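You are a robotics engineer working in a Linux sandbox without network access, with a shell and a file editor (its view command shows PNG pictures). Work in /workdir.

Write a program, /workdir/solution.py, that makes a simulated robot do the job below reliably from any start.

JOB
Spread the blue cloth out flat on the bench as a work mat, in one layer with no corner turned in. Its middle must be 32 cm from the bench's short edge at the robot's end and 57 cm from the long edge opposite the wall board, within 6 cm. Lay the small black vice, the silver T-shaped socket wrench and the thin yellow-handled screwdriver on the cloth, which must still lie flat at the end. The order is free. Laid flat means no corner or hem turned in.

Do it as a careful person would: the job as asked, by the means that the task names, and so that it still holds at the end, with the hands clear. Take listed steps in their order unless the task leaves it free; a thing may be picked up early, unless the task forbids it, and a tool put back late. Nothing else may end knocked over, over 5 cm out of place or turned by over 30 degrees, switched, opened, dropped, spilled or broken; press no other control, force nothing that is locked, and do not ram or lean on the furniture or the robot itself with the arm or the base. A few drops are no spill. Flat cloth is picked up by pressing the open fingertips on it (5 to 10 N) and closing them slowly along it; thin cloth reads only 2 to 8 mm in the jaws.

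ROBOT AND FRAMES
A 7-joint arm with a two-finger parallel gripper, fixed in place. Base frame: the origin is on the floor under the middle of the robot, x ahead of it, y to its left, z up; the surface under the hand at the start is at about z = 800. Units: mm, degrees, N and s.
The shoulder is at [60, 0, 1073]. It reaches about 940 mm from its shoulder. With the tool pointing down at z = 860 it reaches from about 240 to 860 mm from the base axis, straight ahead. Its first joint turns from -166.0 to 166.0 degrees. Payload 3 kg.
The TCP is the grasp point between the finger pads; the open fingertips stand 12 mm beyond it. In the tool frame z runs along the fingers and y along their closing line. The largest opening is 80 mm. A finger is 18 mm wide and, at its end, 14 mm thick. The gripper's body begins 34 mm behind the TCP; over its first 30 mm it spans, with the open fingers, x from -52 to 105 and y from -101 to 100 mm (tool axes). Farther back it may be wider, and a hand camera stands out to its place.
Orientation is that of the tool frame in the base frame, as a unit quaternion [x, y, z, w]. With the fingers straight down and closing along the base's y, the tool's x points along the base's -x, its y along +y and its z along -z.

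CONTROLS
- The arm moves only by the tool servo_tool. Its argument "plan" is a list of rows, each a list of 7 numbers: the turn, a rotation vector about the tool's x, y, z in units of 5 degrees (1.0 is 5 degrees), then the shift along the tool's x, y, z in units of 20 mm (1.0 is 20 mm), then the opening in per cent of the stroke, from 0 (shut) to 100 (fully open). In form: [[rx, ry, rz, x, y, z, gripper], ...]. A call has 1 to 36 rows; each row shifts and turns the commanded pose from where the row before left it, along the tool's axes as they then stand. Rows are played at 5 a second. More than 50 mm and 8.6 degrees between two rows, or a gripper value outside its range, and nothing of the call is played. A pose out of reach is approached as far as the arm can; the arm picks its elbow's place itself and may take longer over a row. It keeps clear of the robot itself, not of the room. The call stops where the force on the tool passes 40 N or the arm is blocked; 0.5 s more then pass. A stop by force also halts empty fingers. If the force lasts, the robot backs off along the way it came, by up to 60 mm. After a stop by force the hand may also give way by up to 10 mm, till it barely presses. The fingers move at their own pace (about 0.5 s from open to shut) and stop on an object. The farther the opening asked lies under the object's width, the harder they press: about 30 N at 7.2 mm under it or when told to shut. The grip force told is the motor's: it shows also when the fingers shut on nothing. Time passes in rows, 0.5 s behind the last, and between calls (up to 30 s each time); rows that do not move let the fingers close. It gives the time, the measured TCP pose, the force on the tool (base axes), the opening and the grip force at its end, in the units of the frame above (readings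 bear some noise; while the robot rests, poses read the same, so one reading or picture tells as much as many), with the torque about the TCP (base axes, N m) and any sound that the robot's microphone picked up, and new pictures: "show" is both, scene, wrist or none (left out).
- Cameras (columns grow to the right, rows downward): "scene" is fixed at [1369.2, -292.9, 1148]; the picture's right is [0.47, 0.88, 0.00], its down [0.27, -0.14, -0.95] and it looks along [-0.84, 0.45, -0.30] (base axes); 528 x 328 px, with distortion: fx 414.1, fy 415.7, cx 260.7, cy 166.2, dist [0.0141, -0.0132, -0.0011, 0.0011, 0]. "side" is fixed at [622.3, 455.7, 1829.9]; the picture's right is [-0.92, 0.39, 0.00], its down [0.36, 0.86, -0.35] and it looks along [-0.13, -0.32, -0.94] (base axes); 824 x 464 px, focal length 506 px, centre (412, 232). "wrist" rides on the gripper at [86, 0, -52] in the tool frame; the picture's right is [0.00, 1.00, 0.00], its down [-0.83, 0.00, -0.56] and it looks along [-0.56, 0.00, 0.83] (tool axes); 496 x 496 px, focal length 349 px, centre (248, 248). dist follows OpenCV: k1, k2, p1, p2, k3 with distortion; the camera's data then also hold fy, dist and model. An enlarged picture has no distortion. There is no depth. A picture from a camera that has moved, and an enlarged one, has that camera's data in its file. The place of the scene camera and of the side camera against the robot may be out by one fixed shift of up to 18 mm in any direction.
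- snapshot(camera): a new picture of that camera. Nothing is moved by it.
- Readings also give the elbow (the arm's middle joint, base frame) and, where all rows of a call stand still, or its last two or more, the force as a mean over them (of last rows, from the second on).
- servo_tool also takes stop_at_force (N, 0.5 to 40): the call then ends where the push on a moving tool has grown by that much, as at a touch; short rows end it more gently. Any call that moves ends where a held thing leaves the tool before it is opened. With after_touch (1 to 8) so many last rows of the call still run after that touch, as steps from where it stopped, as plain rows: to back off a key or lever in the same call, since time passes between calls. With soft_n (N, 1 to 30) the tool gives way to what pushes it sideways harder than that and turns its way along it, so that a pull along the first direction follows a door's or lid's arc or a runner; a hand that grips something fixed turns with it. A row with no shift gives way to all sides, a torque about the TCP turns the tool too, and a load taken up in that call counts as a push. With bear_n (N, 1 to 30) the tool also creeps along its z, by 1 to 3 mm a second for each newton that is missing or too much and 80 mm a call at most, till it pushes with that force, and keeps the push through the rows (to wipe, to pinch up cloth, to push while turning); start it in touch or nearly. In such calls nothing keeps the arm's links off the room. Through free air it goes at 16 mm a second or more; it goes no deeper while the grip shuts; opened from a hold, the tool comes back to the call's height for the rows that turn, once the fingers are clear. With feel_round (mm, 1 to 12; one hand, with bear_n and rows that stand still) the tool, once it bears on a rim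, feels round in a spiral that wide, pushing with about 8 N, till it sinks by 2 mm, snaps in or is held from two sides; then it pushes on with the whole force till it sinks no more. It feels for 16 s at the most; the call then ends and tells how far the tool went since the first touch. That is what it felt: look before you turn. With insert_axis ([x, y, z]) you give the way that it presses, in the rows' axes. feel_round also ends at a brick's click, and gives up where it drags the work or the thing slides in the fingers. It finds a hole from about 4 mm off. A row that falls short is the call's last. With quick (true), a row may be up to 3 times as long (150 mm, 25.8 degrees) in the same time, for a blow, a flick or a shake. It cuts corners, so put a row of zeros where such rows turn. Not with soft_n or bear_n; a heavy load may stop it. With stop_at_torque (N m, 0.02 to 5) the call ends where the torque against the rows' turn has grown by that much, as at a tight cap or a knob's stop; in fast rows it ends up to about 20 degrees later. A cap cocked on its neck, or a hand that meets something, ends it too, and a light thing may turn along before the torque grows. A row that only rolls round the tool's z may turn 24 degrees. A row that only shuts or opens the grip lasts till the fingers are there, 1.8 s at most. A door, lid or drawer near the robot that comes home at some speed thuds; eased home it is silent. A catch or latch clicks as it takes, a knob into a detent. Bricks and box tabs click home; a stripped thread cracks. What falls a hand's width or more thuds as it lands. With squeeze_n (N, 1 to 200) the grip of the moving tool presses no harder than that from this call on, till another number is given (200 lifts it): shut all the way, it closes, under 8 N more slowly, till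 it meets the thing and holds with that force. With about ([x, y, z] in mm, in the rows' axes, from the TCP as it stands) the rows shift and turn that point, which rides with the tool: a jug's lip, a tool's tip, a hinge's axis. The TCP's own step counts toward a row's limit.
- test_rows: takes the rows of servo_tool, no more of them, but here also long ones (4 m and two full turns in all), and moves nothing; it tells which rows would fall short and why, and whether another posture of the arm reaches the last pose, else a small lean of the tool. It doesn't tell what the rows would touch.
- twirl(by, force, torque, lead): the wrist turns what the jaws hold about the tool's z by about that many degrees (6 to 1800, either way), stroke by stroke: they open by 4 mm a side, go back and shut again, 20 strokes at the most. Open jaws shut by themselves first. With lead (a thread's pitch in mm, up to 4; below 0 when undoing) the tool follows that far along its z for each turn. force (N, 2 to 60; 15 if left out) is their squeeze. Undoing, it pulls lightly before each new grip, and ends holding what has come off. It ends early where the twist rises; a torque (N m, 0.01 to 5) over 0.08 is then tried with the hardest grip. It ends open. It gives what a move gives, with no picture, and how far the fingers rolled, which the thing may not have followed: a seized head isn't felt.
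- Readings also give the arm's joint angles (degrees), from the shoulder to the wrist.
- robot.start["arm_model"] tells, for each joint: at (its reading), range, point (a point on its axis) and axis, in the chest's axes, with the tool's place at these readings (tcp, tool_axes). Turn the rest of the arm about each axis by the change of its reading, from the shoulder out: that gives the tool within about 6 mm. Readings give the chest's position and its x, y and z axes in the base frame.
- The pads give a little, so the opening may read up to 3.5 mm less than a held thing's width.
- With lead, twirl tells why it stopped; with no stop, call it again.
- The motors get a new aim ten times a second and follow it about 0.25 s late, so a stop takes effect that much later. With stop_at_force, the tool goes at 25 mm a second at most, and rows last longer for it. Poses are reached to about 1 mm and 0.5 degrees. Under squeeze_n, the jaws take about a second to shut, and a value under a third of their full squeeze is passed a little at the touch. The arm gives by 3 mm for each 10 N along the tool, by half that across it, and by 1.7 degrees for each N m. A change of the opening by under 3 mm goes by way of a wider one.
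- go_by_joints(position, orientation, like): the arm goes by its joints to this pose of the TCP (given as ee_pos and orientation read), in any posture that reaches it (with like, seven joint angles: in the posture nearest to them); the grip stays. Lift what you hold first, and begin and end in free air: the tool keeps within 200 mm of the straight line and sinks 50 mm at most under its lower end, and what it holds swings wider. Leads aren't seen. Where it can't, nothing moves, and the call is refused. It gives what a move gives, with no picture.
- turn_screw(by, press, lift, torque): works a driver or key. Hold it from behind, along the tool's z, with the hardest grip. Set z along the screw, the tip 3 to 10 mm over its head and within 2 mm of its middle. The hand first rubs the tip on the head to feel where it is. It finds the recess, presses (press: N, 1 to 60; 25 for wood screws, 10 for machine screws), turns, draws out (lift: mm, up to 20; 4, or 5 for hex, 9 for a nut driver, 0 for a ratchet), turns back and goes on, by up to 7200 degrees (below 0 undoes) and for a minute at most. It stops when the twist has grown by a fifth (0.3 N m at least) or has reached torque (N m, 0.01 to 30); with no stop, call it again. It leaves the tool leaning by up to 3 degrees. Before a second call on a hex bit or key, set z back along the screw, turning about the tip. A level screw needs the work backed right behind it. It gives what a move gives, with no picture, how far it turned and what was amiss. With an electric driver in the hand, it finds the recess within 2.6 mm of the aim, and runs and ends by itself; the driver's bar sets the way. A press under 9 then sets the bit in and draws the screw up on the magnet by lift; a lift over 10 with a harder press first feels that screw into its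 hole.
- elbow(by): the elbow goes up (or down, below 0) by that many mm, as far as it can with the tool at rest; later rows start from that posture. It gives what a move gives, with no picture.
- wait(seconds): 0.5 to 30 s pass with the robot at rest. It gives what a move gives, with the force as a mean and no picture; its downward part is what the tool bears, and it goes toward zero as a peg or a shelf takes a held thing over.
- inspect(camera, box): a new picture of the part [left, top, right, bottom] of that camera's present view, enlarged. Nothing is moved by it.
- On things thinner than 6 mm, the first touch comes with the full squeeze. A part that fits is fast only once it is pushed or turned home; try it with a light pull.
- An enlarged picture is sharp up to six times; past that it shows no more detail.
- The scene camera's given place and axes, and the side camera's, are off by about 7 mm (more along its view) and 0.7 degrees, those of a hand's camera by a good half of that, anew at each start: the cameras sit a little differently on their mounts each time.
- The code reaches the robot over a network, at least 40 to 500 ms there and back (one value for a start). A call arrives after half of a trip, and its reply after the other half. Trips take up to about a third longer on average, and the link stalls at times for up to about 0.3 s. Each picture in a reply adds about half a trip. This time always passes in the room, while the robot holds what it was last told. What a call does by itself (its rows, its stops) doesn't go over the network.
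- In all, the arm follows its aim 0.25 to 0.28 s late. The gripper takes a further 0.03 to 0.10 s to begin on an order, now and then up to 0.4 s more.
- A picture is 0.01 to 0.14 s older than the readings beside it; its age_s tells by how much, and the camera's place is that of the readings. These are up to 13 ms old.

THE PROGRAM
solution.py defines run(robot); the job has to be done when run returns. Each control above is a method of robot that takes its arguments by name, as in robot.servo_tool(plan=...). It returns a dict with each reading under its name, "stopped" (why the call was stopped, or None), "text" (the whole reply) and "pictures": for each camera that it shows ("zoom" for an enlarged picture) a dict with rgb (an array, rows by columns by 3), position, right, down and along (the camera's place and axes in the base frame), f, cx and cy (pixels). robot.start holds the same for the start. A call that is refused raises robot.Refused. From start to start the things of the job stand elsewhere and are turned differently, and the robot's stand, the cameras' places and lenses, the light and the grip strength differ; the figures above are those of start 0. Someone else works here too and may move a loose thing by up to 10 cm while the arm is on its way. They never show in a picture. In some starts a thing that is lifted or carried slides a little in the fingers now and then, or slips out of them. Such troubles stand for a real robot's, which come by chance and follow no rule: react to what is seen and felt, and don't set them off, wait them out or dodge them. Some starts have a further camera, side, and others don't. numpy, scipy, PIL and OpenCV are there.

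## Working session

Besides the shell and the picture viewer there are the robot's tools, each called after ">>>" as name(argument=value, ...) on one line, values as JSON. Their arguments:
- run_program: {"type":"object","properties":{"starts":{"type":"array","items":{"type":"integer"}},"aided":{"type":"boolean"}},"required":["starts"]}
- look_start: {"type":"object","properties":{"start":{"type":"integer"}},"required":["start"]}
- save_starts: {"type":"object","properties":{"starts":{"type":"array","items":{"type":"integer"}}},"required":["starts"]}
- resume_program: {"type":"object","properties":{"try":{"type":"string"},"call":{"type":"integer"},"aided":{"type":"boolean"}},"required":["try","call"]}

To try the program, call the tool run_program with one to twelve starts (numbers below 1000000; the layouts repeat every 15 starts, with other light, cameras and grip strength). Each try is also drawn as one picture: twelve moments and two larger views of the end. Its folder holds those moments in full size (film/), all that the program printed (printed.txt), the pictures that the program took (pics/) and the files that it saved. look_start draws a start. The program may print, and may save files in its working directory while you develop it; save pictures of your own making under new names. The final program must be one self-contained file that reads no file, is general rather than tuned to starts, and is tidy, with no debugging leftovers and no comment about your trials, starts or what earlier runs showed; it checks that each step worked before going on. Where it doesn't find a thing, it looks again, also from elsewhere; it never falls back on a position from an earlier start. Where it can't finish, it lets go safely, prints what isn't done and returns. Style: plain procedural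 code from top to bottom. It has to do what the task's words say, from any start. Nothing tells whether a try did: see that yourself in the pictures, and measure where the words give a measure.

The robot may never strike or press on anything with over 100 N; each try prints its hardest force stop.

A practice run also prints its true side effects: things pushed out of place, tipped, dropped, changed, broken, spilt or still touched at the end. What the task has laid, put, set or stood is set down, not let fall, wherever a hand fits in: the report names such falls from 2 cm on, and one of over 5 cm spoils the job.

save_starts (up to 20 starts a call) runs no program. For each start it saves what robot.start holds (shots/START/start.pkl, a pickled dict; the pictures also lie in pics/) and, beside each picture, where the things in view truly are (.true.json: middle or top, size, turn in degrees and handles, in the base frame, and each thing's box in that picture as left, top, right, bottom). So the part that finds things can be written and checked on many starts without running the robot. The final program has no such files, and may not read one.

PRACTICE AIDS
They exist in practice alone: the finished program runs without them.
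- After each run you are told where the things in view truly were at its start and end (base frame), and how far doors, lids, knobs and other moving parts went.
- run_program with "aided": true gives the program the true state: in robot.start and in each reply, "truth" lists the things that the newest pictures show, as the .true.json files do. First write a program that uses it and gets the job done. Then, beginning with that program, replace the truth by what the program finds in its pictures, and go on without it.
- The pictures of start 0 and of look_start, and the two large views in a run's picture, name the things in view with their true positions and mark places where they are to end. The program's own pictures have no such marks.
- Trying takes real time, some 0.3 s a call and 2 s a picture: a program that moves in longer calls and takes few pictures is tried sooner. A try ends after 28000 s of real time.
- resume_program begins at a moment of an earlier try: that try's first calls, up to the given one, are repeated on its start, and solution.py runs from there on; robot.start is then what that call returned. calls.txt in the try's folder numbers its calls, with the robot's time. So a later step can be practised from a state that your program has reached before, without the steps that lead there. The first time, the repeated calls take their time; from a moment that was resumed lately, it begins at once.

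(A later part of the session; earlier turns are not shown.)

```bash
cd /workdir/dev; cat wrap.py stage.py stage_keys.py build.sh rep.sh
```

```text
# ================================================================ DEV WRAPPER
import pickle as _pickle, time as _time, functools as _ft
_N = {'vice': 'stump vice', 'wrench': 'combination wrench', 'screwdriver': 'tuning screwdriver', 'cloth': 'microfibre cloth'}
_D = dict(all={}, data=[], r=None, depth=0, job=None, log=open('log.txt', 'w'))
def _p(*a):
    print('%6.1f' % _D['r']['time_s'], '  ' * _D['depth'], *a, file=_D['log'], flush=True)
def _tp(name):
    t = _D['all'].get(_N[name])
    if not t: return None
    xy = np.array(t['centre'][:2]); y = t.get('yaw', 0)
    if name == 'vice': return xy, y + 90
    if name == 'wrench': return xy + turned((0, 6.5), y), y
    return xy, y
class _Robot:
    def __init__(s, robot): s.r = robot; s.Refused = robot.Refused; s.start = robot.start; s.note(robot.start, 'start', {})
    def note(s, r, name, kw):
        _D['r'] = r if 'time_s' in r else _D['r']
        if 'ee_pos' in r:
            _p('.', name, len(kw.get('plan', [])), {k: v for k, v in kw.items() if k not in ('plan', 'show')} or '', r['ee_pos'], 'F', r['wrist_force'], 'w', r['gripper_width'], 'J', [round(j) for j in r['joint angles']], (r.get('stopped') or '')[:70], [l for l in r['text'].split('\n') if 'sound' in l or 'heard' in l or 'short' in l] or '')
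        for t in r.get('truth') or []:
            o = _D['all'].get(t['name'])
            if o and 'centre' in t and 'moves' not in t and (distance(o['centre'], t['centre']) > 4 or abs(wrap(o.get('yaw', 0) - t.get('yaw', 0))) > 4):
                _p('   CHANGED', t['name'], o['centre'], o.get('yaw'), '->', t['centre'], t.get('yaw'), t.get('tilt'))
            _D['all'][t['name']] = t
        if 'wrist' in (r.get('pictures') or {}):
            _D['data'].append(dict(tag=name, pic=r['pictures']['wrist'], truth=dict(_D['all']), width=_D['r']['gripper_width'], time=_D['r']['time_s']))
            _p('   pic', len(_D['data']) - 1)
    def __getattr__(s, name):
        def call(**kw):
            r = getattr(s.r, name)(**kw); s.note(r, name, kw); return r
        return call
def _short(v):
    if isinstance(v, SimpleNamespace): return '' if hasattr(v, 'robot') else _short(vars(v))
    if isinstance(v, dict): return '' if 'rgb' in v else '{' + ' '.join(f'{k}={_short(x)}' for k, x in v.items() if k != 'outline' or np.isscalar(x)) + '}'
    if isinstance(v, np.ndarray) and v.size > 20: return ''
    if isinstance(v, (np.ndarray, tuple, list)): return '(' + ','.join(_short(x) for x in v) + ')'
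    if isinstance(v, (float, np.floating)): return '%.2f' % v if abs(v) < 3 else '%.1f' % v
    return '' if callable(v) else str(v)
def _trace(f, after=None):
    @_ft.wraps(f)
    def g(*a, **k):
        if a and hasattr(a[0], 'robot'): _D['job'] = a[0]
        _p('>', f.__name__, *[_short(x) for x in a]); _D['depth'] += 1
        try: out = f(*a, **k)
        finally: _D['depth'] -= 1
        if out is not None and _short(out): _p('<', f.__name__, _short(out))
        if after: after(*a)
        return out
    return g
def _state(job, *a):
    for name, pose in [('cloth', job.cloth), *job.tools.items()]:
        t = _tp(name)
        _p('   =', name, _short(pose), ('ERR %.0f/%.0f' % (distance(pose['xy'], t[0]), 0 if name == 'cloth' else abs(wrap(pose['yaw'] - t[1])))) if pose and t else '',
           ('flat' if lies_flat(pose) else 'NOTFLAT', (-depth_in(pose["outline"], square(pose["xy"], pose["yaw"]))).round()) if pose and name == 'cloth' else '')
def _surveyed(job):
    _p('goal', job.goal, job.bench_yaw, 'mount', job.mount.round(1), _D['all'].get('bench left side')); _state(job)
    cv2.imwrite('clutter.png', np.uint8(job.clutter[::-1]) * 255)
for _f in 'look_for choose_target choose_parking choose_slot choose_grasp ease_aside pick_up put_down carry cloth_unmoved slide_cloth feel_down next_tool count_try'.split():
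    globals()[_f] = _trace(globals()[_f])
take_in = _trace(take_in, _state); survey = _trace(survey, _surveyed)
_matches = matches
def matches(name, fit, share=1.0):
    out = _matches(name, fit, share)
    if share < 1: _p('there?', name, _short(fit), out)
    return out
_run = run
def run(robot):
    try: _run(_Robot(robot))
    finally:
        _pickle.dump(_D['data'], open('views.pkl', 'wb'))
        print('tries', _D['job'].tries, 't', _D['r']['time_s'])

_survey0 = survey
def _B(job, x, y): return job.goal + turned((x, y), job.bench_yaw)
def _put(job, name, x, y, yaw):
    for _ in range(4):
        goal = lambda: dict(job.tools[name], xy=_B(job, x, y), yaw=job.bench_yaw + yaw)
        carry(job, name, goal); look_for(job, name)
        if distance(job.tools[name]['xy'], _B(job, x, y)) < 10: break
def _drag(job, start, end, yaw0, yaw1):
    go(job, above(start, 900), yaw0, 0, 80); go(job, above(start, 838)); feel_down(job, start, 816)
    go(job, above(end, hand(job)[2]), yaw1, step=10, bear_n=4); rise(job)
def survey(job):
    _survey0(job)
    p = job.robot.start['ee_pos']; k = min(_KEYS, key=lambda s: distance(_KEYS[s], p)); A = job.bench_yaw
    _p('STAGE', k)
    if k == 1:      # cloth turned by 40 and shifted
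        c = job.cloth['xy']; h = turned((70, 0), A)
        _drag(job, c + h, c + turned((40, 0), A) + turned(h, 40), A, A + 40); look_for(job, 'cloth')
    if k == 7:      # dragged from near a corner without the program knowing
        c = job.cloth['xy']; h = turned((-50, -76), A)
        _drag(job, c + h, _B(job, -24, 100) + h, A + 90, A + 90); look_for(job, 'cloth')
    if k == 10:     # screwdriver hard by the file
        _put(job, 'screwdriver', 70, -222, 3)
        go(job, above(_B(job, 60, -195), 880), A + 90, 0, 0); go(job, above(_B(job, 60, -195), 830)); feel_down(job, _B(job, 60, -195), 812)
        go(job, above(_B(job, 60, -233), hand(job)[2] + 1.2), step=4); rise(job); look_for(job, 'screwdriver')
    if k == 12:     # screwdriver and wrench far out
        _put(job, 'screwdriver', 215, -245, 10)
        _put(job, 'wrench', 200, -150, -20)
    if k == 2:      # tools in each other's way on the cloth
        spread_cloth(job)
        c = turned(job.cloth['xy'] - job.goal, -A)
        _put(job, 'vice', c[0], c[1] - 10, 30)
    if k == 5:      # screwdriver across the wrench
        spread_cloth(job)
        c = turned(job.cloth['xy'] - job.goal, -A)
        _put(job, 'wrench', c[0], c[1] - 40, 0)
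        _put(job, 'screwdriver', c[0] + 25, c[1] - 5, -65)
    job.tries.clear(); job.tried.clear()
    _p('STAGE done')
_KEYS = {0: [385, 296, 1111], 1: [416, 309, 1071], 2: [133, 504, 1081], 3: [182, 472, 1061], 4: [338, 446, 1081], 5: [504, -46, 1120], 6: [395, 214, 1066], 7: [338, -244, 1075], 8: [475, 96, 1045], 9: [153, 402, 1082], 10: [217, 339, 1062], 11: [388, 133, 1121], 12: [424, 34, 1053], 13: [322, 458, 1075], 14: [37, 398, 1122]}
#!/bin/bash
cd /workdir
if [ "$1" = clean ]; then cp dev/main.py solution.py; else cat dev/main.py dev/wrap.py > solution.py; fi
python -c "import ast;ast.parse(open('solution.py').read())"
#!/bin/bash
# brief story of a dev run
for d in "$@"; do echo "== $d"; grep -E "count_try|there\?.*False|< pick_up False|ease_aside|left the tool|out of reach|sound|NOTFLAT|cloth None|cloth_unmoved False|put_down False|blocked|passes" /workdir/runs/$d/log.txt | sed 's/  */ /g' | cut -c1-170; done
```

```bash
cd /workdir; ls runs/009_start2 runs/009_start10; awk '$1>150' runs/009_start2/log.txt | sed 's/  */ /g' | cut -c1-210 | grep -v "pic [0-9]" | head -230
```

```text
runs/009_start10:
calls.txt
clutter.png
film
film.png
log.txt
pics
printed.txt
solution.py
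views.pkl

runs/009_start2:
calls.txt
clutter.png
film
film.png
log.txt
pics
printed.txt
solution.py
views.pkl
 151.9 . servo_tool 6 [407.0, 446.3, 1008.2] F [0.3, -0.3, -0.1] w 80.1 J [47, 28, 12, 88, -14, 98, -14] 
 151.9 > take_in 
 151.9 = cloth {xy=(385.9,412.6) yaw=44.3 share=0.99} ERR 1/0 ('NOTFLAT', array([10., 6., 22., 6.]))
 151.9 = vice {xy=(395.0,404.0) yaw=75.0 side=1 seen=1.00 outline=0.67 paint=0.88 weakest=0.62} ERR 1/0 
 151.9 = wrench {xy=(422.5,365.1) yaw=44.3 side=1 seen=1.00 outline=0.86 paint=0.99 weakest=0.68} ERR 1/0 
 151.9 = screwdriver {xy=(698.5,389.2) yaw=39.0 side=-1 seen=1.00 outline=0.86 paint=0.91 weakest=0.83} ERR 1/1 
 151.9 < look_for {xy=(395.0,404.0) yaw=75.0 side=1 seen=1.00 outline=0.67 paint=0.88 weakest=0.62}
 151.9 > choose_slot vice
 151.9 < choose_slot {xy=(374.9,468.4) yaw=131.3 side=1 free=13.1}
 151.9 > choose_grasp vice {xy=(374.9,468.4) yaw=131.3 side=1 free=13.1} None
 151.9 < choose_grasp {cost=-73.1 start=(398.4,416.6) end=(366.3,478.1) yaws=(75.0,131.3) flip=0 pitch=0 grip=13 opening=66}
 151.9 > pick_up vice {cost=-73.1 start=(398.4,416.6) end=(366.3,478.1) yaws=(75.0,131.3) flip=0 pitch=0 grip=13 opening=66}
 154.1 . servo_tool 5 [399.1, 416.6, 887.4] F [0.1, 0.1, 0.3] w 66.2 J [37, 15, 13, 130, -6, 36, -20] 
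 155.0 . servo_tool 1 [397.8, 416.8, 842.7] F [-0.4, 0.0, 1.1] w 66.2 J [40, 20, 10, 130, -7, 30, -19] 
 155.0 > feel_down (398.4,416.6) 816.0
 158.1 . servo_tool 14 {'stop_at_force': 2.5} [398.8, 417.2, 816.9] F [0.1, -0.4, 1.3] w 66.2 J [41, 24, 10, 129, -8, 27, -18] stopped in row 12: the force on the tool changed by as much as was ask 
 158.1 < feel_down 0.90
 158.9 . servo_tool 1 [398.4, 416.5, 817.9] F [0.0, -0.3, -0.5] w 66.2 J [41, 24, 10, 130, -8, 27, -18] 
 158.9 there? vice {xy=(394.6,406.0) yaw=75.0 side=1 seen=0.81 outline=0.66 paint=1.00 weakest=0.67} True
 160.8 . servo_tool 2 [398.2, 416.6, 818.6] F [0.0, 0.9, 1.0] w 43.9 J [41, 24, 9, 130, -8, 27, -18] 
 162.0 . servo_tool 3 [397.4, 415.9, 855.6] F [0.3, 0.8, -3.1] w 43.9 J [40, 18, 11, 130, -7, 32, -19] 
 162.0 CHANGED stump vice [395.0, 405.0, 812.0] -15.0 -> [394.0, 404.0, 849.0] -15.0 1
 162.0 < pick_up True
 164.3 . servo_tool 8 [366.9, 478.3, 856.5] F [0.6, -0.6, -2.2] w 43.9 J [35, 24, 22, 123, -15, 35, -64] 
 164.3 CHANGED stump vice [394.0, 404.0, 849.0] -15.0 -> [375.0, 469.0, 849.0] 41.0 1
 164.3 > put_down (366.3,478.1)
 165.3 . servo_tool 2 [365.5, 477.8, 840.8] F [0.3, -0.7, -2.5] w 43.9 J [36, 26, 21, 123, -16, 34, -63] 
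 165.3 CHANGED stump vice [375.0, 469.0, 849.0] 41.0 -> [373.0, 469.0, 834.0] 42.0 1
 165.3 > feel_down (366.3,478.1) 818.6
 168.4 . servo_tool 13 {'stop_at_force': 2.5} [366.8, 478.8, 819.0] F [0.0, 0.1, -0.7] w 43.9 J [37, 29, 20, 122, -18, 31, -62] stopped in row 12: the force on the tool changed by as much as was ask 
 168.4 CHANGED stump vice [373.0, 469.0, 834.0] 42.0 -> [375.0, 470.0, 812.0] 42.0 1
 168.4 < feel_down 0.40
 169.6 . servo_tool 2 [366.9, 478.6, 818.8] F [0.0, 0.0, -0.2] w 55.7 J [37, 29, 19, 122, -18, 32, -62] 
 169.6 < put_down True
 170.9 . servo_tool 3 [366.8, 478.2, 875.0] F [-0.4, 0.0, -0.5] w 55.7 J [34, 22, 23, 123, -14, 37, -65] 
 170.9 > look_for cloth 45.0
 174.3 . servo_tool 14 [416.2, 441.5, 1079.3] F [-0.2, -1.0, 0.6] w 79.6 J [42, 27, 11, 78, -1, 109, 8] 
 174.3 > take_in 
 174.3 = cloth {xy=(386.3,409.8) yaw=44.4 share=1.00} ERR 2/0 ('flat', array([8., 6., 2., 5.]))
 174.3 = vice {xy=(374.1,469.6) yaw=130.9 side=1 seen=1.00 outline=0.67 paint=0.99 weakest=0.60} ERR 1/1 
 174.3 = wrench {xy=(422.5,365.5) yaw=44.3 side=1 seen=1.00 outline=0.87 paint=1.00 weakest=0.70} ERR 1/0 
 174.3 = screwdriver {xy=(698.5,389.2) yaw=39.0 side=-1 seen=1.00 outline=0.86 paint=0.91 weakest=0.83} ERR 1/1 
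 174.3 < look_for {xy=(386.3,409.8) yaw=44.4 share=1.00}
 174.3 > next_tool 
 174.3 > choose_slot screwdriver
 174.3 < choose_slot {xy=(393.7,398.0) yaw=35.4 side=-1 free=21.0}
 174.3 < next_tool screwdriver
 174.3 > count_try lay the screwdriver on the cloth
 174.3 > carry screwdriver 
 174.3 > choose_slot screwdriver
 174.3 < choose_slot {xy=(393.7,398.0) yaw=35.4 side=-1 free=21.0}
 174.3 > choose_grasp screwdriver {xy=(393.7,398.0) yaw=35.4 side=-1 free=21.0}
 174.3 < choose_grasp {cost=-79.7 start=(671.3,367.2) end=(365.2,377.7) yaws=(39.0,35.4) flip=0 pitch=0 grip=-35 opening=28}
 174.3 > look_for screwdriver 39.0
 177.8 . servo_tool 9 [672.4, 368.4, 1025.6] F [-0.6, -0.5, 0.1] w 79.6 J [29, 49, 5, 48, -5, 98, -6] 
 177.8 > take_in 
 177.8 = cloth {xy=(386.3,409.8) yaw=44.4 share=1.00} ERR 2/0 ('flat', array([8., 6., 2., 5.]))
 177.8 = vice {xy=(374.1,469.6) yaw=130.9 side=1 seen=1.00 outline=0.67 paint=0.99 weakest=0.60} ERR 1/1 
 177.8 = wrench {xy=(422.5,365.5) yaw=44.3 side=1 seen=1.00 outline=0.87 paint=1.00 weakest=0.70} ERR 1/0 
 177.8 = screwdriver {xy=(698.5,388.8) yaw=39.4 side=1 seen=1.00 outline=0.89 paint=0.89 weakest=0.86} ERR 1/1 
 177.8 < look_for {xy=(698.5,388.8) yaw=39.4 side=1 seen=1.00 outline=0.89 paint=0.89 weakest=0.86}
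 177.8 > choose_slot screwdriver
 177.8 < choose_slot {xy=(393.7,398.0) yaw=35.4 side=1 free=21.0}
 177.8 > choose_grasp screwdriver {xy=(393.7,398.0) yaw=35.4 side=1 free=21.0} None
 177.8 < choose_grasp {cost=-79.9 start=(671.4,366.6) end=(365.2,377.7) yaws=(39.4,35.4) flip=0 pitch=0 grip=-35 opening=28}
 177.8 > pick_up screwdriver {cost=-79.9 start=(671.4,366.6) end=(365.2,377.7) yaws=(39.4,35.4) flip=0 pitch=0 grip=-35 opening=28}
 180.1 . servo_tool 4 [670.3, 367.2, 883.3] F [-0.5, 0.3, 0.3] w 28.0 J [26, 41, 6, 86, -4, 53, -6] 
 181.1 . servo_tool 1 [672.1, 367.3, 837.4] F [-0.6, 0.0, -1.3] w 28.0 J [27, 45, 5, 86, -5, 48, -6] 
 181.1 > feel_down (671.4,366.6) 812.0
 184.4 . servo_tool 14 {'stop_at_force': 2.5} [672.0, 366.3, 812.5] F [-0.5, -1.1, 1.7] w 28.0 J [28, 48, 4, 86, -4, 47, -6] stopped in row 13: the force on the tool changed by as much as was ask 
 184.4 < feel_down 0.50
 185.2 . servo_tool 1 [671.5, 366.8, 813.7] F [-1.0, 0.1, 0.3] w 28.0 J [28, 48, 4, 86, -4, 46, -6] 
 185.2 there? screwdriver {xy=(696.5,387.4) yaw=39.0 side=1 seen=0.75 outline=0.82 paint=0.94 weakest=0.77} True
 186.6 . servo_tool 2 [671.6, 366.6, 813.7] F [0.1, -0.2, 0.4] w 5.9 J [28, 48, 4, 86, -4, 47, -6] 
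 187.9 . servo_tool 3 [671.1, 366.6, 851.4] F [1.2, -0.7, -0.2] w 5.9 J [28, 44, 4, 86, -4, 50, -6] 
 187.9 CHANGED tuning screwdriver [699.0, 390.0, 804.0] 40.0 -> [699.0, 390.0, 841.0] 40.0 23
 187.9 < pick_up True
 190.8 . servo_tool 11 [365.3, 377.6, 850.4] F [-0.5, 0.1, 0.1] w 5.9 J [41, 13, 9, 140, -5, 27, 19] 
 190.8 CHANGED tuning screwdriver [699.0, 390.0, 841.0] 40.0 -> [395.0, 399.0, 838.0] 36.0 23
 190.8 > put_down (365.2,377.7)
 191.6 . servo_tool 1 [364.6, 378.8, 839.6] F [-0.3, 0.3, 1.1] w 5.9 J [42, 15, 9, 140, -6, 25, 20] 
 191.6 CHANGED tuning screwdriver [395.0, 399.0, 838.0] 36.0 -> [394.0, 399.0, 827.0] 35.0 23
 191.6 > feel_down (365.2,377.7) 817.7
 194.4 . servo_tool 12 {'stop_at_force': 2.5} [365.5, 376.8, 818.7] F [-1.1, 0.2, 1.9] w 5.9 J [41, 18, 9, 140, -6, 22, 20] stopped in row 11: the force on the tool changed by as much as was ask 
 194.4 CHANGED tuning screwdriver [394.0, 399.0, 827.0] 35.0 -> [395.0, 398.0, 806.0] 36.0 22
 194.4 < feel_down 1.00
 195.7 . servo_tool 2 [365.6, 376.9, 818.6] F [0.0, -0.4, 0.5] w 17.3 J [41, 18, 9, 140, -6, 23, 19] 
 195.7 < put_down True
 196.9 . servo_tool 3 [365.4, 377.1, 875.2] F [1.1, 0.7, -0.1] w 17.3 J [40, 9, 10, 141, -4, 30, 18] 
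 196.9 > look_for cloth 45.0
 199.0 . servo_tool 7 [416.6, 439.9, 1078.4] F [-0.7, -0.2, -0.2] w 79.6 J [40, 27, 13, 78, -1, 109, 8] 
 199.0 > take_in 
 199.0 = cloth {xy=(385.3,412.1) yaw=44.7 share=0.98} ERR 1/0 ('NOTFLAT', array([10., 7., 21., 6.]))
 199.0 = vice {xy=(374.5,469.2) yaw=131.3 side=1 seen=1.00 outline=0.66 paint=0.99 weakest=0.60} ERR 1/1 
 199.0 = wrench {xy=(422.5,365.5) yaw=44.3 side=1 seen=1.00 outline=0.88 paint=0.99 weakest=0.71} ERR 1/0 
 199.0 = screwdriver {xy=(393.7,395.8) yaw=34.4 side=-1 seen=1.00 outline=0.77 paint=0.96 weakest=0.69} ERR 3/0 
 199.0 < look_for {xy=(385.3,412.1) yaw=44.7 share=0.98}
 199.0 > choose_target 
 199.0 < choose_target (398.5,400.9)
 199.0 > count_try move the vice out of the cloth's way
 199.0 > carry vice 
 199.0 > choose_parking vice (398.5,400.9)
 199.0 < choose_parking {xy=(256.2,538.5) yaw=135.0 side=1 seen=1.00 outline=0.66 paint=0.99 weakest=0.60}
 199.0 > choose_grasp vice {xy=(256.2,538.5) yaw=135.0 side=1 seen=1.00 outline=0.66 paint=0.99 weakest=0.60}
 199.0 < choose_grasp {cost=-77.0 start=(369.9,474.5) end=(251.3,543.5) yaws=(131.3,135.0) flip=0 pitch=0 grip=7 opening=66}
 199.0 > look_for vice 131.3
 203.2 . servo_tool 13 [345.9, 500.9, 1008.1] F [1.0, 0.1, 0.1] w 79.6 J [47, 20, 25, 104, -38, 81, -45] 
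 203.2 > take_in 
 203.2 = cloth {xy=(385.6,411.9) yaw=44.9 share=0.97} ERR 0/0 ('NOTFLAT', array([10., 6., 22., 6.]))
 203.2 = vice {xy=(375.1,468.6) yaw=131.3 side=1 seen=1.00 outline=0.69 paint=0.99 weakest=0.64} ERR 1/1 
 203.2 = wrench {xy=(422.9,364.5) yaw=44.3 side=1 seen=1.00 outline=0.83 paint=0.98 weakest=0.56} ERR 2/0 
 203.2 = screwdriver {xy=(394.7,395.2) yaw=34.4 side=1 seen=1.00 outline=0.78 paint=0.97 weakest=0.70} ERR 3/0 
 203.2 < look_for {xy=(375.1,468.6) yaw=131.3 side=1 seen=1.00 outline=0.69 paint=0.99 weakest=0.64}
 203.2 > choose_parking vice (398.5,400.9)
 203.2 < choose_parking {xy=(256.2,538.5) yaw=135.0 side=1 seen=1.00 outline=0.69 paint=0.99 weakest=0.64}
 203.2 > choose_grasp vice {xy=(256.2,538.5) yaw=135.0 side=1 seen=1.00 outline=0.69 paint=0.99 weakest=0.64} None
 203.2 < choose_grasp {cost=-79.9 start=(370.5,473.9) end=(251.3,543.5) yaws=(131.3,135.0) flip=0 pitch=0 grip=7 opening=66}
 203.2 > pick_up vice {cost=-79.9 start=(370.5,473.9) end=(251.3,543.5) yaws=(131.3,135.0) flip=0 pitch=0 grip=7 opening=66}
 205.5 . servo_tool 5 [369.8, 473.8, 887.1] F [-0.2, -0.3, 0.4] w 65.6 J [29, 21, 28, 124, -15, 39, -64] 
 206.4 . servo_tool 1 [370.5, 475.2, 842.1] F [0.4, 0.3, 0.1] w 65.6 J [31, 27, 25, 123, -20, 34, -61] 
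 206.4 > feel_down (370.5,473.9) 816.0
 209.6 . servo_tool 14 {'stop_at_force': 2.5} [371.0, 472.9, 816.7] F [-0.7, -0.4, 1.9] w 65.6 J [33, 29, 22, 123, -20, 32, -60] stopped in row 13: the force on the tool changed by as much as was ask 
 209.6 < feel_down 0.70
 210.4 . servo_tool 1 [369.8, 473.7, 818.3] F [-0.1, 0.0, 0.4] w 65.6 J [33, 29, 22, 123, -20, 32, -60] 
 210.4 there? vice {xy=(374.1,469.6) yaw=132.3 side=1 seen=0.82 outline=0.56 paint=1.00 weakest=0.45} True
 212.5 . servo_tool 2 [370.0, 473.7, 818.4] F [-0.1, -0.7, 0.3] w 43.5 J [33, 29, 22, 123, -20, 32, -60] 
 213.8 . servo_tool 3 [370.2, 474.2, 856.6] F [0.3, -0.4, -3.5] w 43.5 J [31, 24, 25, 123, -17, 36, -63] 
 213.8 CHANGED stump vice [374.0, 469.0, 812.0] 41.0 -> [374.0, 470.0, 850.0] 41.0 1
 213.8 < pick_up True
 215.4 . servo_tool 5 [252.2, 542.7, 855.1] F [0.2, 0.4, -2.2] w 43.5 J [43, 26, 27, 121, -21, 37, -50] 
 215.4 CHANGED stump vice [374.0, 470.0, 850.0] 41.0 -> [256.0, 539.0, 849.0] 45.0 1
 215.4 > put_down (251.3,543.5)
 216.5 . servo_tool 2 [250.9, 544.3, 836.9] F [0.4, 0.1, -2.1] w 43.5 J [43, 29, 27, 121, -22, 35, -50] 
 216.5 CHANGED stump vice [256.0, 539.0, 849.0] 45.0 -> [255.0, 540.0, 830.0] 45.0 1
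 216.5 > feel_down (251.3,543.5) 814.4
 219.5 . servo_tool 13 {'stop_at_force': 2.5} [251.1, 543.1, 814.7] F [0.4, -0.3, 0.0] w 43.5 J [45, 32, 25, 120, -24, 33, -48] stopped in row 12: the force on the tool changed by as much as was ask 
 219.5 CHANGED stump vice [255.0, 540.0, 830.0] 45.0 -> [255.0, 539.0, 808.0] 45.0 1
 219.5 < feel_down 0.30
 220.8 . servo_tool 2 [251.1, 543.1, 814.7] F [0.8, 0.2, -0.3] w 55.8 J [45, 32, 25, 120, -24, 33, -48] 
 220.8 < put_down True
 222.0 . servo_tool 3 [251.6, 543.3, 874.7] F [-0.2, 0.7, -0.1] w 55.8 J [41, 24, 30, 121, -19, 39, -52] 
 222.0 > look_for vice
 224.1 . servo_tool 7 [225.8, 568.1, 1008.9] F [0.0, -0.2, -0.1] w 79.8 J [60, 25, 26, 95, -36, 88, -39] 
 224.1 > take_in 
 224.1 = cloth {xy=(385.6,411.9) yaw=44.9 share=0.97} ERR 0/0 ('NOTFLAT', array([10., 6., 22., 6.]))
 224.1 = vice {xy=(255.6,538.1) yaw=135.0 side=1 seen=1.00 outline=0.70 paint=0.99 weakest=0.65} ERR 1/0 
 224.1 = wrench {xy=(422.9,364.5) yaw=44.3 side=1 seen=1.00 outline=0.83 paint=0.98 weakest=0.56} ERR 2/0 
 224.1 = screwdriver {xy=(394.7,395.2) yaw=34.4 side=1 seen=1.00 outline=0.78 paint=0.97 weakest=0.70} ERR 3/0 
 224.1 < look_for {xy=(255.6,538.1) yaw=135.0 side=1 seen=1.00 outline=0.70 paint=0.99 weakest=0.65}
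 224.1 > choose_target 
 224.1 < choose_target (398.5,400.9)
 224.1 > count_try move the wrench out of the cloth's way
 224.1 > carry wrench 
 224.1 > choose_parking wrench (398.5,400.9)
 224.1 < choose_parking {xy=(176.2,398.5) yaw=45.0 side=1 seen=1.00 outline=0.83 paint=0.98 weakest=0.56}
 224.1 > choose_grasp wrench {xy=(176.2,398.5) yaw=45.0 side=1 seen=1.00 outline=0.83 paint=0.98 weakest=0.56}
 224.1 < choose_grasp {cost=-77.0 start=(397.9,340.0) end=(151.5,373.8) yaws=(224.3,225.0) flip=180 pitch=0 grip=-35 opening=30}
 224.1 > look_for wrench 224.3
 228.3 . servo_tool 14 [446.3, 388.0, 1027.6] F [-1.9, 0.9, -0.3] w 79.8 J [36, -3, 9, 134, 1, 34, -179] 
 228.3 > take_in 
 228.3 = cloth {xy=(385.6,411.9) yaw=44.9 share=0.97} ERR 0/0 ('NOTFLAT', array([10., 6., 22., 6.]))
 228.3 = vice {xy=(255.6,538.1) yaw=135.0 side=1 seen=1.00 outline=0.70 paint=0.99 weakest=0.65} ERR 1/0 
 228.3 = wrench {xy=(421.5,365.5) yaw=44.3 side=1 seen=1.00 outline=0.87 paint=1.00 weakest=0.77} ERR 0/0 
 228.3 = screwdriver {xy=(393.1,396.2) yaw=34.4 side=1 seen=1.00 outline=0.77 paint=0.98 weakest=0.69} ERR 3/0 
 228.3 < look_for {xy=(421.5,365.5) yaw=44.3 side=1 seen=1.00 outline=0.87 paint=1.00 weakest=0.77}
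 228.3 > choose_parking wrench (398.5,400.9)
 228.3 < choose_parking {xy=(176.2,398.5) yaw=45.0 side=1 seen=1.00 outline=0.87 paint=1.00 weakest=0.77}
 228.3 > choose_grasp wrench {xy=(176.2,398.5) yaw=45.0 side=1 seen=1.00 outline=0.87 paint=1.00 weakest=0.77} None
 228.3 < choose_grasp {cost=-80.0 start=(396.5,341.0) end=(151.5,373.8) yaws=(224.3,225.0) flip=180 pitch=0 grip=-35 opening=30}
 228.3 > pick_up wrench {cost=-80.0 start=(396.5,341.0) end=(151.5,373.8) yaws=(224.3,225.0) flip=180 pitch=0 grip=-35 opening=30}
 230.2 . servo_tool 4 [397.9, 340.4, 886.0] F [0.6, 0.0, 0.0] w 30.1 J [35, 7, 10, 141, -3, 32, -177] 
 231.0 . servo_tool 1 [395.8, 341.7, 842.8] F [0.4, 0.5, -0.5] w 30.1 J [35, 13, 10, 142, -5, 25, -176] 
 231.0 > feel_down (396.5,341.0) 816.0
 234.3 . servo_tool 14 {'stop_at_force': 2.5} [395.6, 340.6, 816.7] F [-0.5, 0.4, 1.3] w 30.1 J [36, 17, 8, 141, -8, 22, -173] stopped in row 13: the force on the tool changed by as much as was ask 
 234.3 < feel_down 0.70
 235.1 . servo_tool 1 [397.1, 340.5, 817.9] F [-0.4, -0.2, 0.3] w 30.1 J [36, 17, 9, 141, -8, 22, -174] 
 235.1 there? wrench {xy=(420.5,365.1) yaw=44.3 side=1 seen=0.57 outline=0.79 paint=0.81 weakest=0.03} False
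 235.1 < pick_up False
 236.6 . servo_tool 3 [397.1, 340.1, 875.3] F [-1.1, -0.1, 0.6] w 30.1 J [33, 9, 12, 142, -3, 30, -177] 
 236.6 > look_for wrench
 238.4 . servo_tool 6 [444.7, 389.6, 1026.8] F [-0.4, 0.3, 0.4] w 80.0 J [32, -3, 13, 134, 1, 34, -180] 
 238.4 > take_in 
 238.4 = cloth {xy=(385.6,411.9) yaw=44.9 share=0.97} ERR 1/0 ('NOTFLAT', array([10., 6., 22., 6.]))
 238.4 = vice {xy=(255.6,538.1) yaw=135.0 side=1 seen=1.00 outline=0.70 paint=0.99 weakest=0.65} ERR 1/0 
 238.4 = wrench {xy=(421.5,365.5) yaw=44.3 side=1 seen=1.00 outline=0.87 paint=1.00 weakest=0.73} ERR 0/0 
 238.4 = screwdriver {xy=(393.1,396.2) yaw=34.4 side=1 seen=1.00 outline=0.77 paint=0.97 weakest=0.69} ERR 3/0 
 238.4 < look_for {xy=(421.5,365.5) yaw=44.3 side=1 seen=1.00 outline=0.87 paint=1.00 weakest=0.73}
 238.4 > choose_target 
 238.4 < choose_target (398.5,400.9)
 238.4 > count_try move the wrench out of the cloth's way
 238.4 > carry wrench 
 238.4 > choose_parking wrench (398.5,400.9)
 238.4 < choose_parking {xy=(176.2,398.5) yaw=45.0 side=1 seen=1.00 outline=0.87 paint=1.00 weakest=0.73}
 238.4 > choose_grasp wrench {xy=(176.2,398.5) yaw=45.0 side=1 seen=1.00 outline=0.87 paint=1.00 weakest=0.73}
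 238.4 < choose_grasp {cost=-75.0 start=(387.2,331.9) end=(142.3,364.6) yaws=(224.3,225.0) flip=180 pitch=0 grip=-48 opening=30}
 238.4 > look_for wrench 224.3
 240.4 . servo_tool 3 [445.4, 388.8, 1027.8] F [-0.3, -0.8, 0.4] w 80.0 J [32, -3, 13, 134, 1, 34, -180] 
 240.4 > take_in 
 240.4 = cloth {xy=(385.6,411.9) yaw=44.9 share=0.97} ERR 1/0 ('NOTFLAT', array([10., 6., 22., 6.]))
 240.4 = vice {xy=(255.6,538.1) yaw=135.0 side=1 seen=1.00 outline=0.70 paint=0.99 weakest=0.65} ERR 1/0 
 240.4 = wrench {xy=(421.5,365.5) yaw=44.3 side=1 seen=1.00 outline=0.87 paint=1.00 weakest=0.77} ERR 0/0 
 240.4 = screwdriver {xy=(393.1,396.2) yaw=34.4 side=1 seen=1.00 outline=0.78 paint=0.98 weakest=0.69} ERR 3/0 
 240.4 < look_for {xy=(421.5,365.5) yaw=44.3 side=1 seen=1.00 outline=0.87 paint=1.00 weakest=0.77}
 240.4 > choose_parking wrench (398.5,400.9)
 240.4 < choose_parking {xy=(176.2,398.5) yaw=45.0 side=1 seen=1.00 outline=0.87 paint=1.00 weakest=0.77}
 240.4 > choose_grasp wrench {xy=(176.2,398.5) yaw=45.0 side=1 seen=1.00 outline=0.87 paint=1.00 weakest=0.77} 
 240.4 < choose_grasp {cost=-75.0 start=(387.2,331.9) end=(142.3,364.6) yaws=(224.3,225.0) flip=180 pitch=0 grip=-48 opening=30}
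 240.4 > pick_up wrench {cost=-75.0 start=(387.2,331.9) end=(142.3,364.6) yaws=(224.3,225.0) flip=180 pitch=0 grip=-48 opening=30}
 242.6 . servo_tool 4 [387.9, 331.7, 887.2] F [0.6, 0.1, 0.6] w 29.6 J [32, 5, 13, 144, -2, 31, -177] 
 243.4 . servo_tool 1 [386.6, 333.0, 842.7] F [-0.2, -0.6, -0.9] w 29.6 J [32, 12, 12, 144, -6, 24, -174] 
 243.4 > feel_down (387.2,331.9) 816.0
 246.6 . servo_tool 14 {'stop_at_force': 2.5} [387.9, 331.6, 816.8] F [-1.4, -0.1, 1.8] w 29.6 J [33, 16, 11, 143, -9, 21, -173] stopped in row 12: the force on the tool changed by as much as was ask 
 246.6 < feel_down 0.80
 247.4 . servo_tool 1 [386.9, 332.0, 818.5] F [-0.1, 0.7, 0.5] w 29.6 J [33, 16, 11, 143, -8, 22, -172] 
 247.4 there? wrench {xy=(415.5,360.5) yaw=44.3 side=1 seen=0.53 outline=0.78 paint=0.82 weakest=0.31} True
 249.1 . servo_tool 2 [387.0, 331.9, 818.4] F [0.1, -0.2, 0.2] w 7.5 J [33, 16, 11, 143, -8, 22, -172] 
 250.3 . servo_tool 3 [387.2, 332.2, 856.8] F [-0.1, -0.3, -0.4] w 8.1 J [31, 10, 14, 144, -5, 26, -175] 
 250.3 < pick_up True
 251.5 . servo_tool 9 [351.8, 338.1, 857.5] F [-2.3, 1.4, 2.7] w 0.0 J [32, 7, 16, 148, -4, 25, -172] stopped in row 3: the held thing left the tool; the commanded pose is 
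 251.5 > put_down (351.8,338.1)
 252.8 . servo_tool 2 [354.5, 335.9, 856.4] F [0.0, -0.1, 0.0] w 12.0 J [32, 8, 16, 148, -5, 25, -172] 
 252.8 < put_down True
 253.6 . servo_tool 1 [354.5, 337.3, 875.0] F [0.2, -0.7, -1.1] w 12.0 J [32, 4, 17, 148, -3, 28, -174] 
 253.6 > look_for wrench
 255.5 . servo_tool 6 [409.9, 394.3, 1028.6] F [-0.4, 0.0, 0.3] w 79.7 J [31, -7, 17, 138, 2, 34, -178] 
 255.5 > take_in 
 255.5 = cloth {xy=(385.8,413.6) yaw=-44.1 share=0.97} ERR 2/0 ('NOTFLAT', array([ 8., 13., 6., 21.]))
 255.5 = vice {xy=(255.6,538.1) yaw=135.0 side=1 seen=1.00 outline=0.70 paint=0.99 weakest=0.65} ERR 1/0 
 255.5 = wrench {xy=(421.8,366.2) yaw=43.6 side=1 seen=1.00 outline=0.87 paint=1.00 weakest=0.72} ERR 1/0 
 255.5 = screwdriver {xy=(393.1,396.2) yaw=34.0 side=1 seen=1.00 outline=0.79 paint=0.97 weakest=0.71} ERR 3/0 
```

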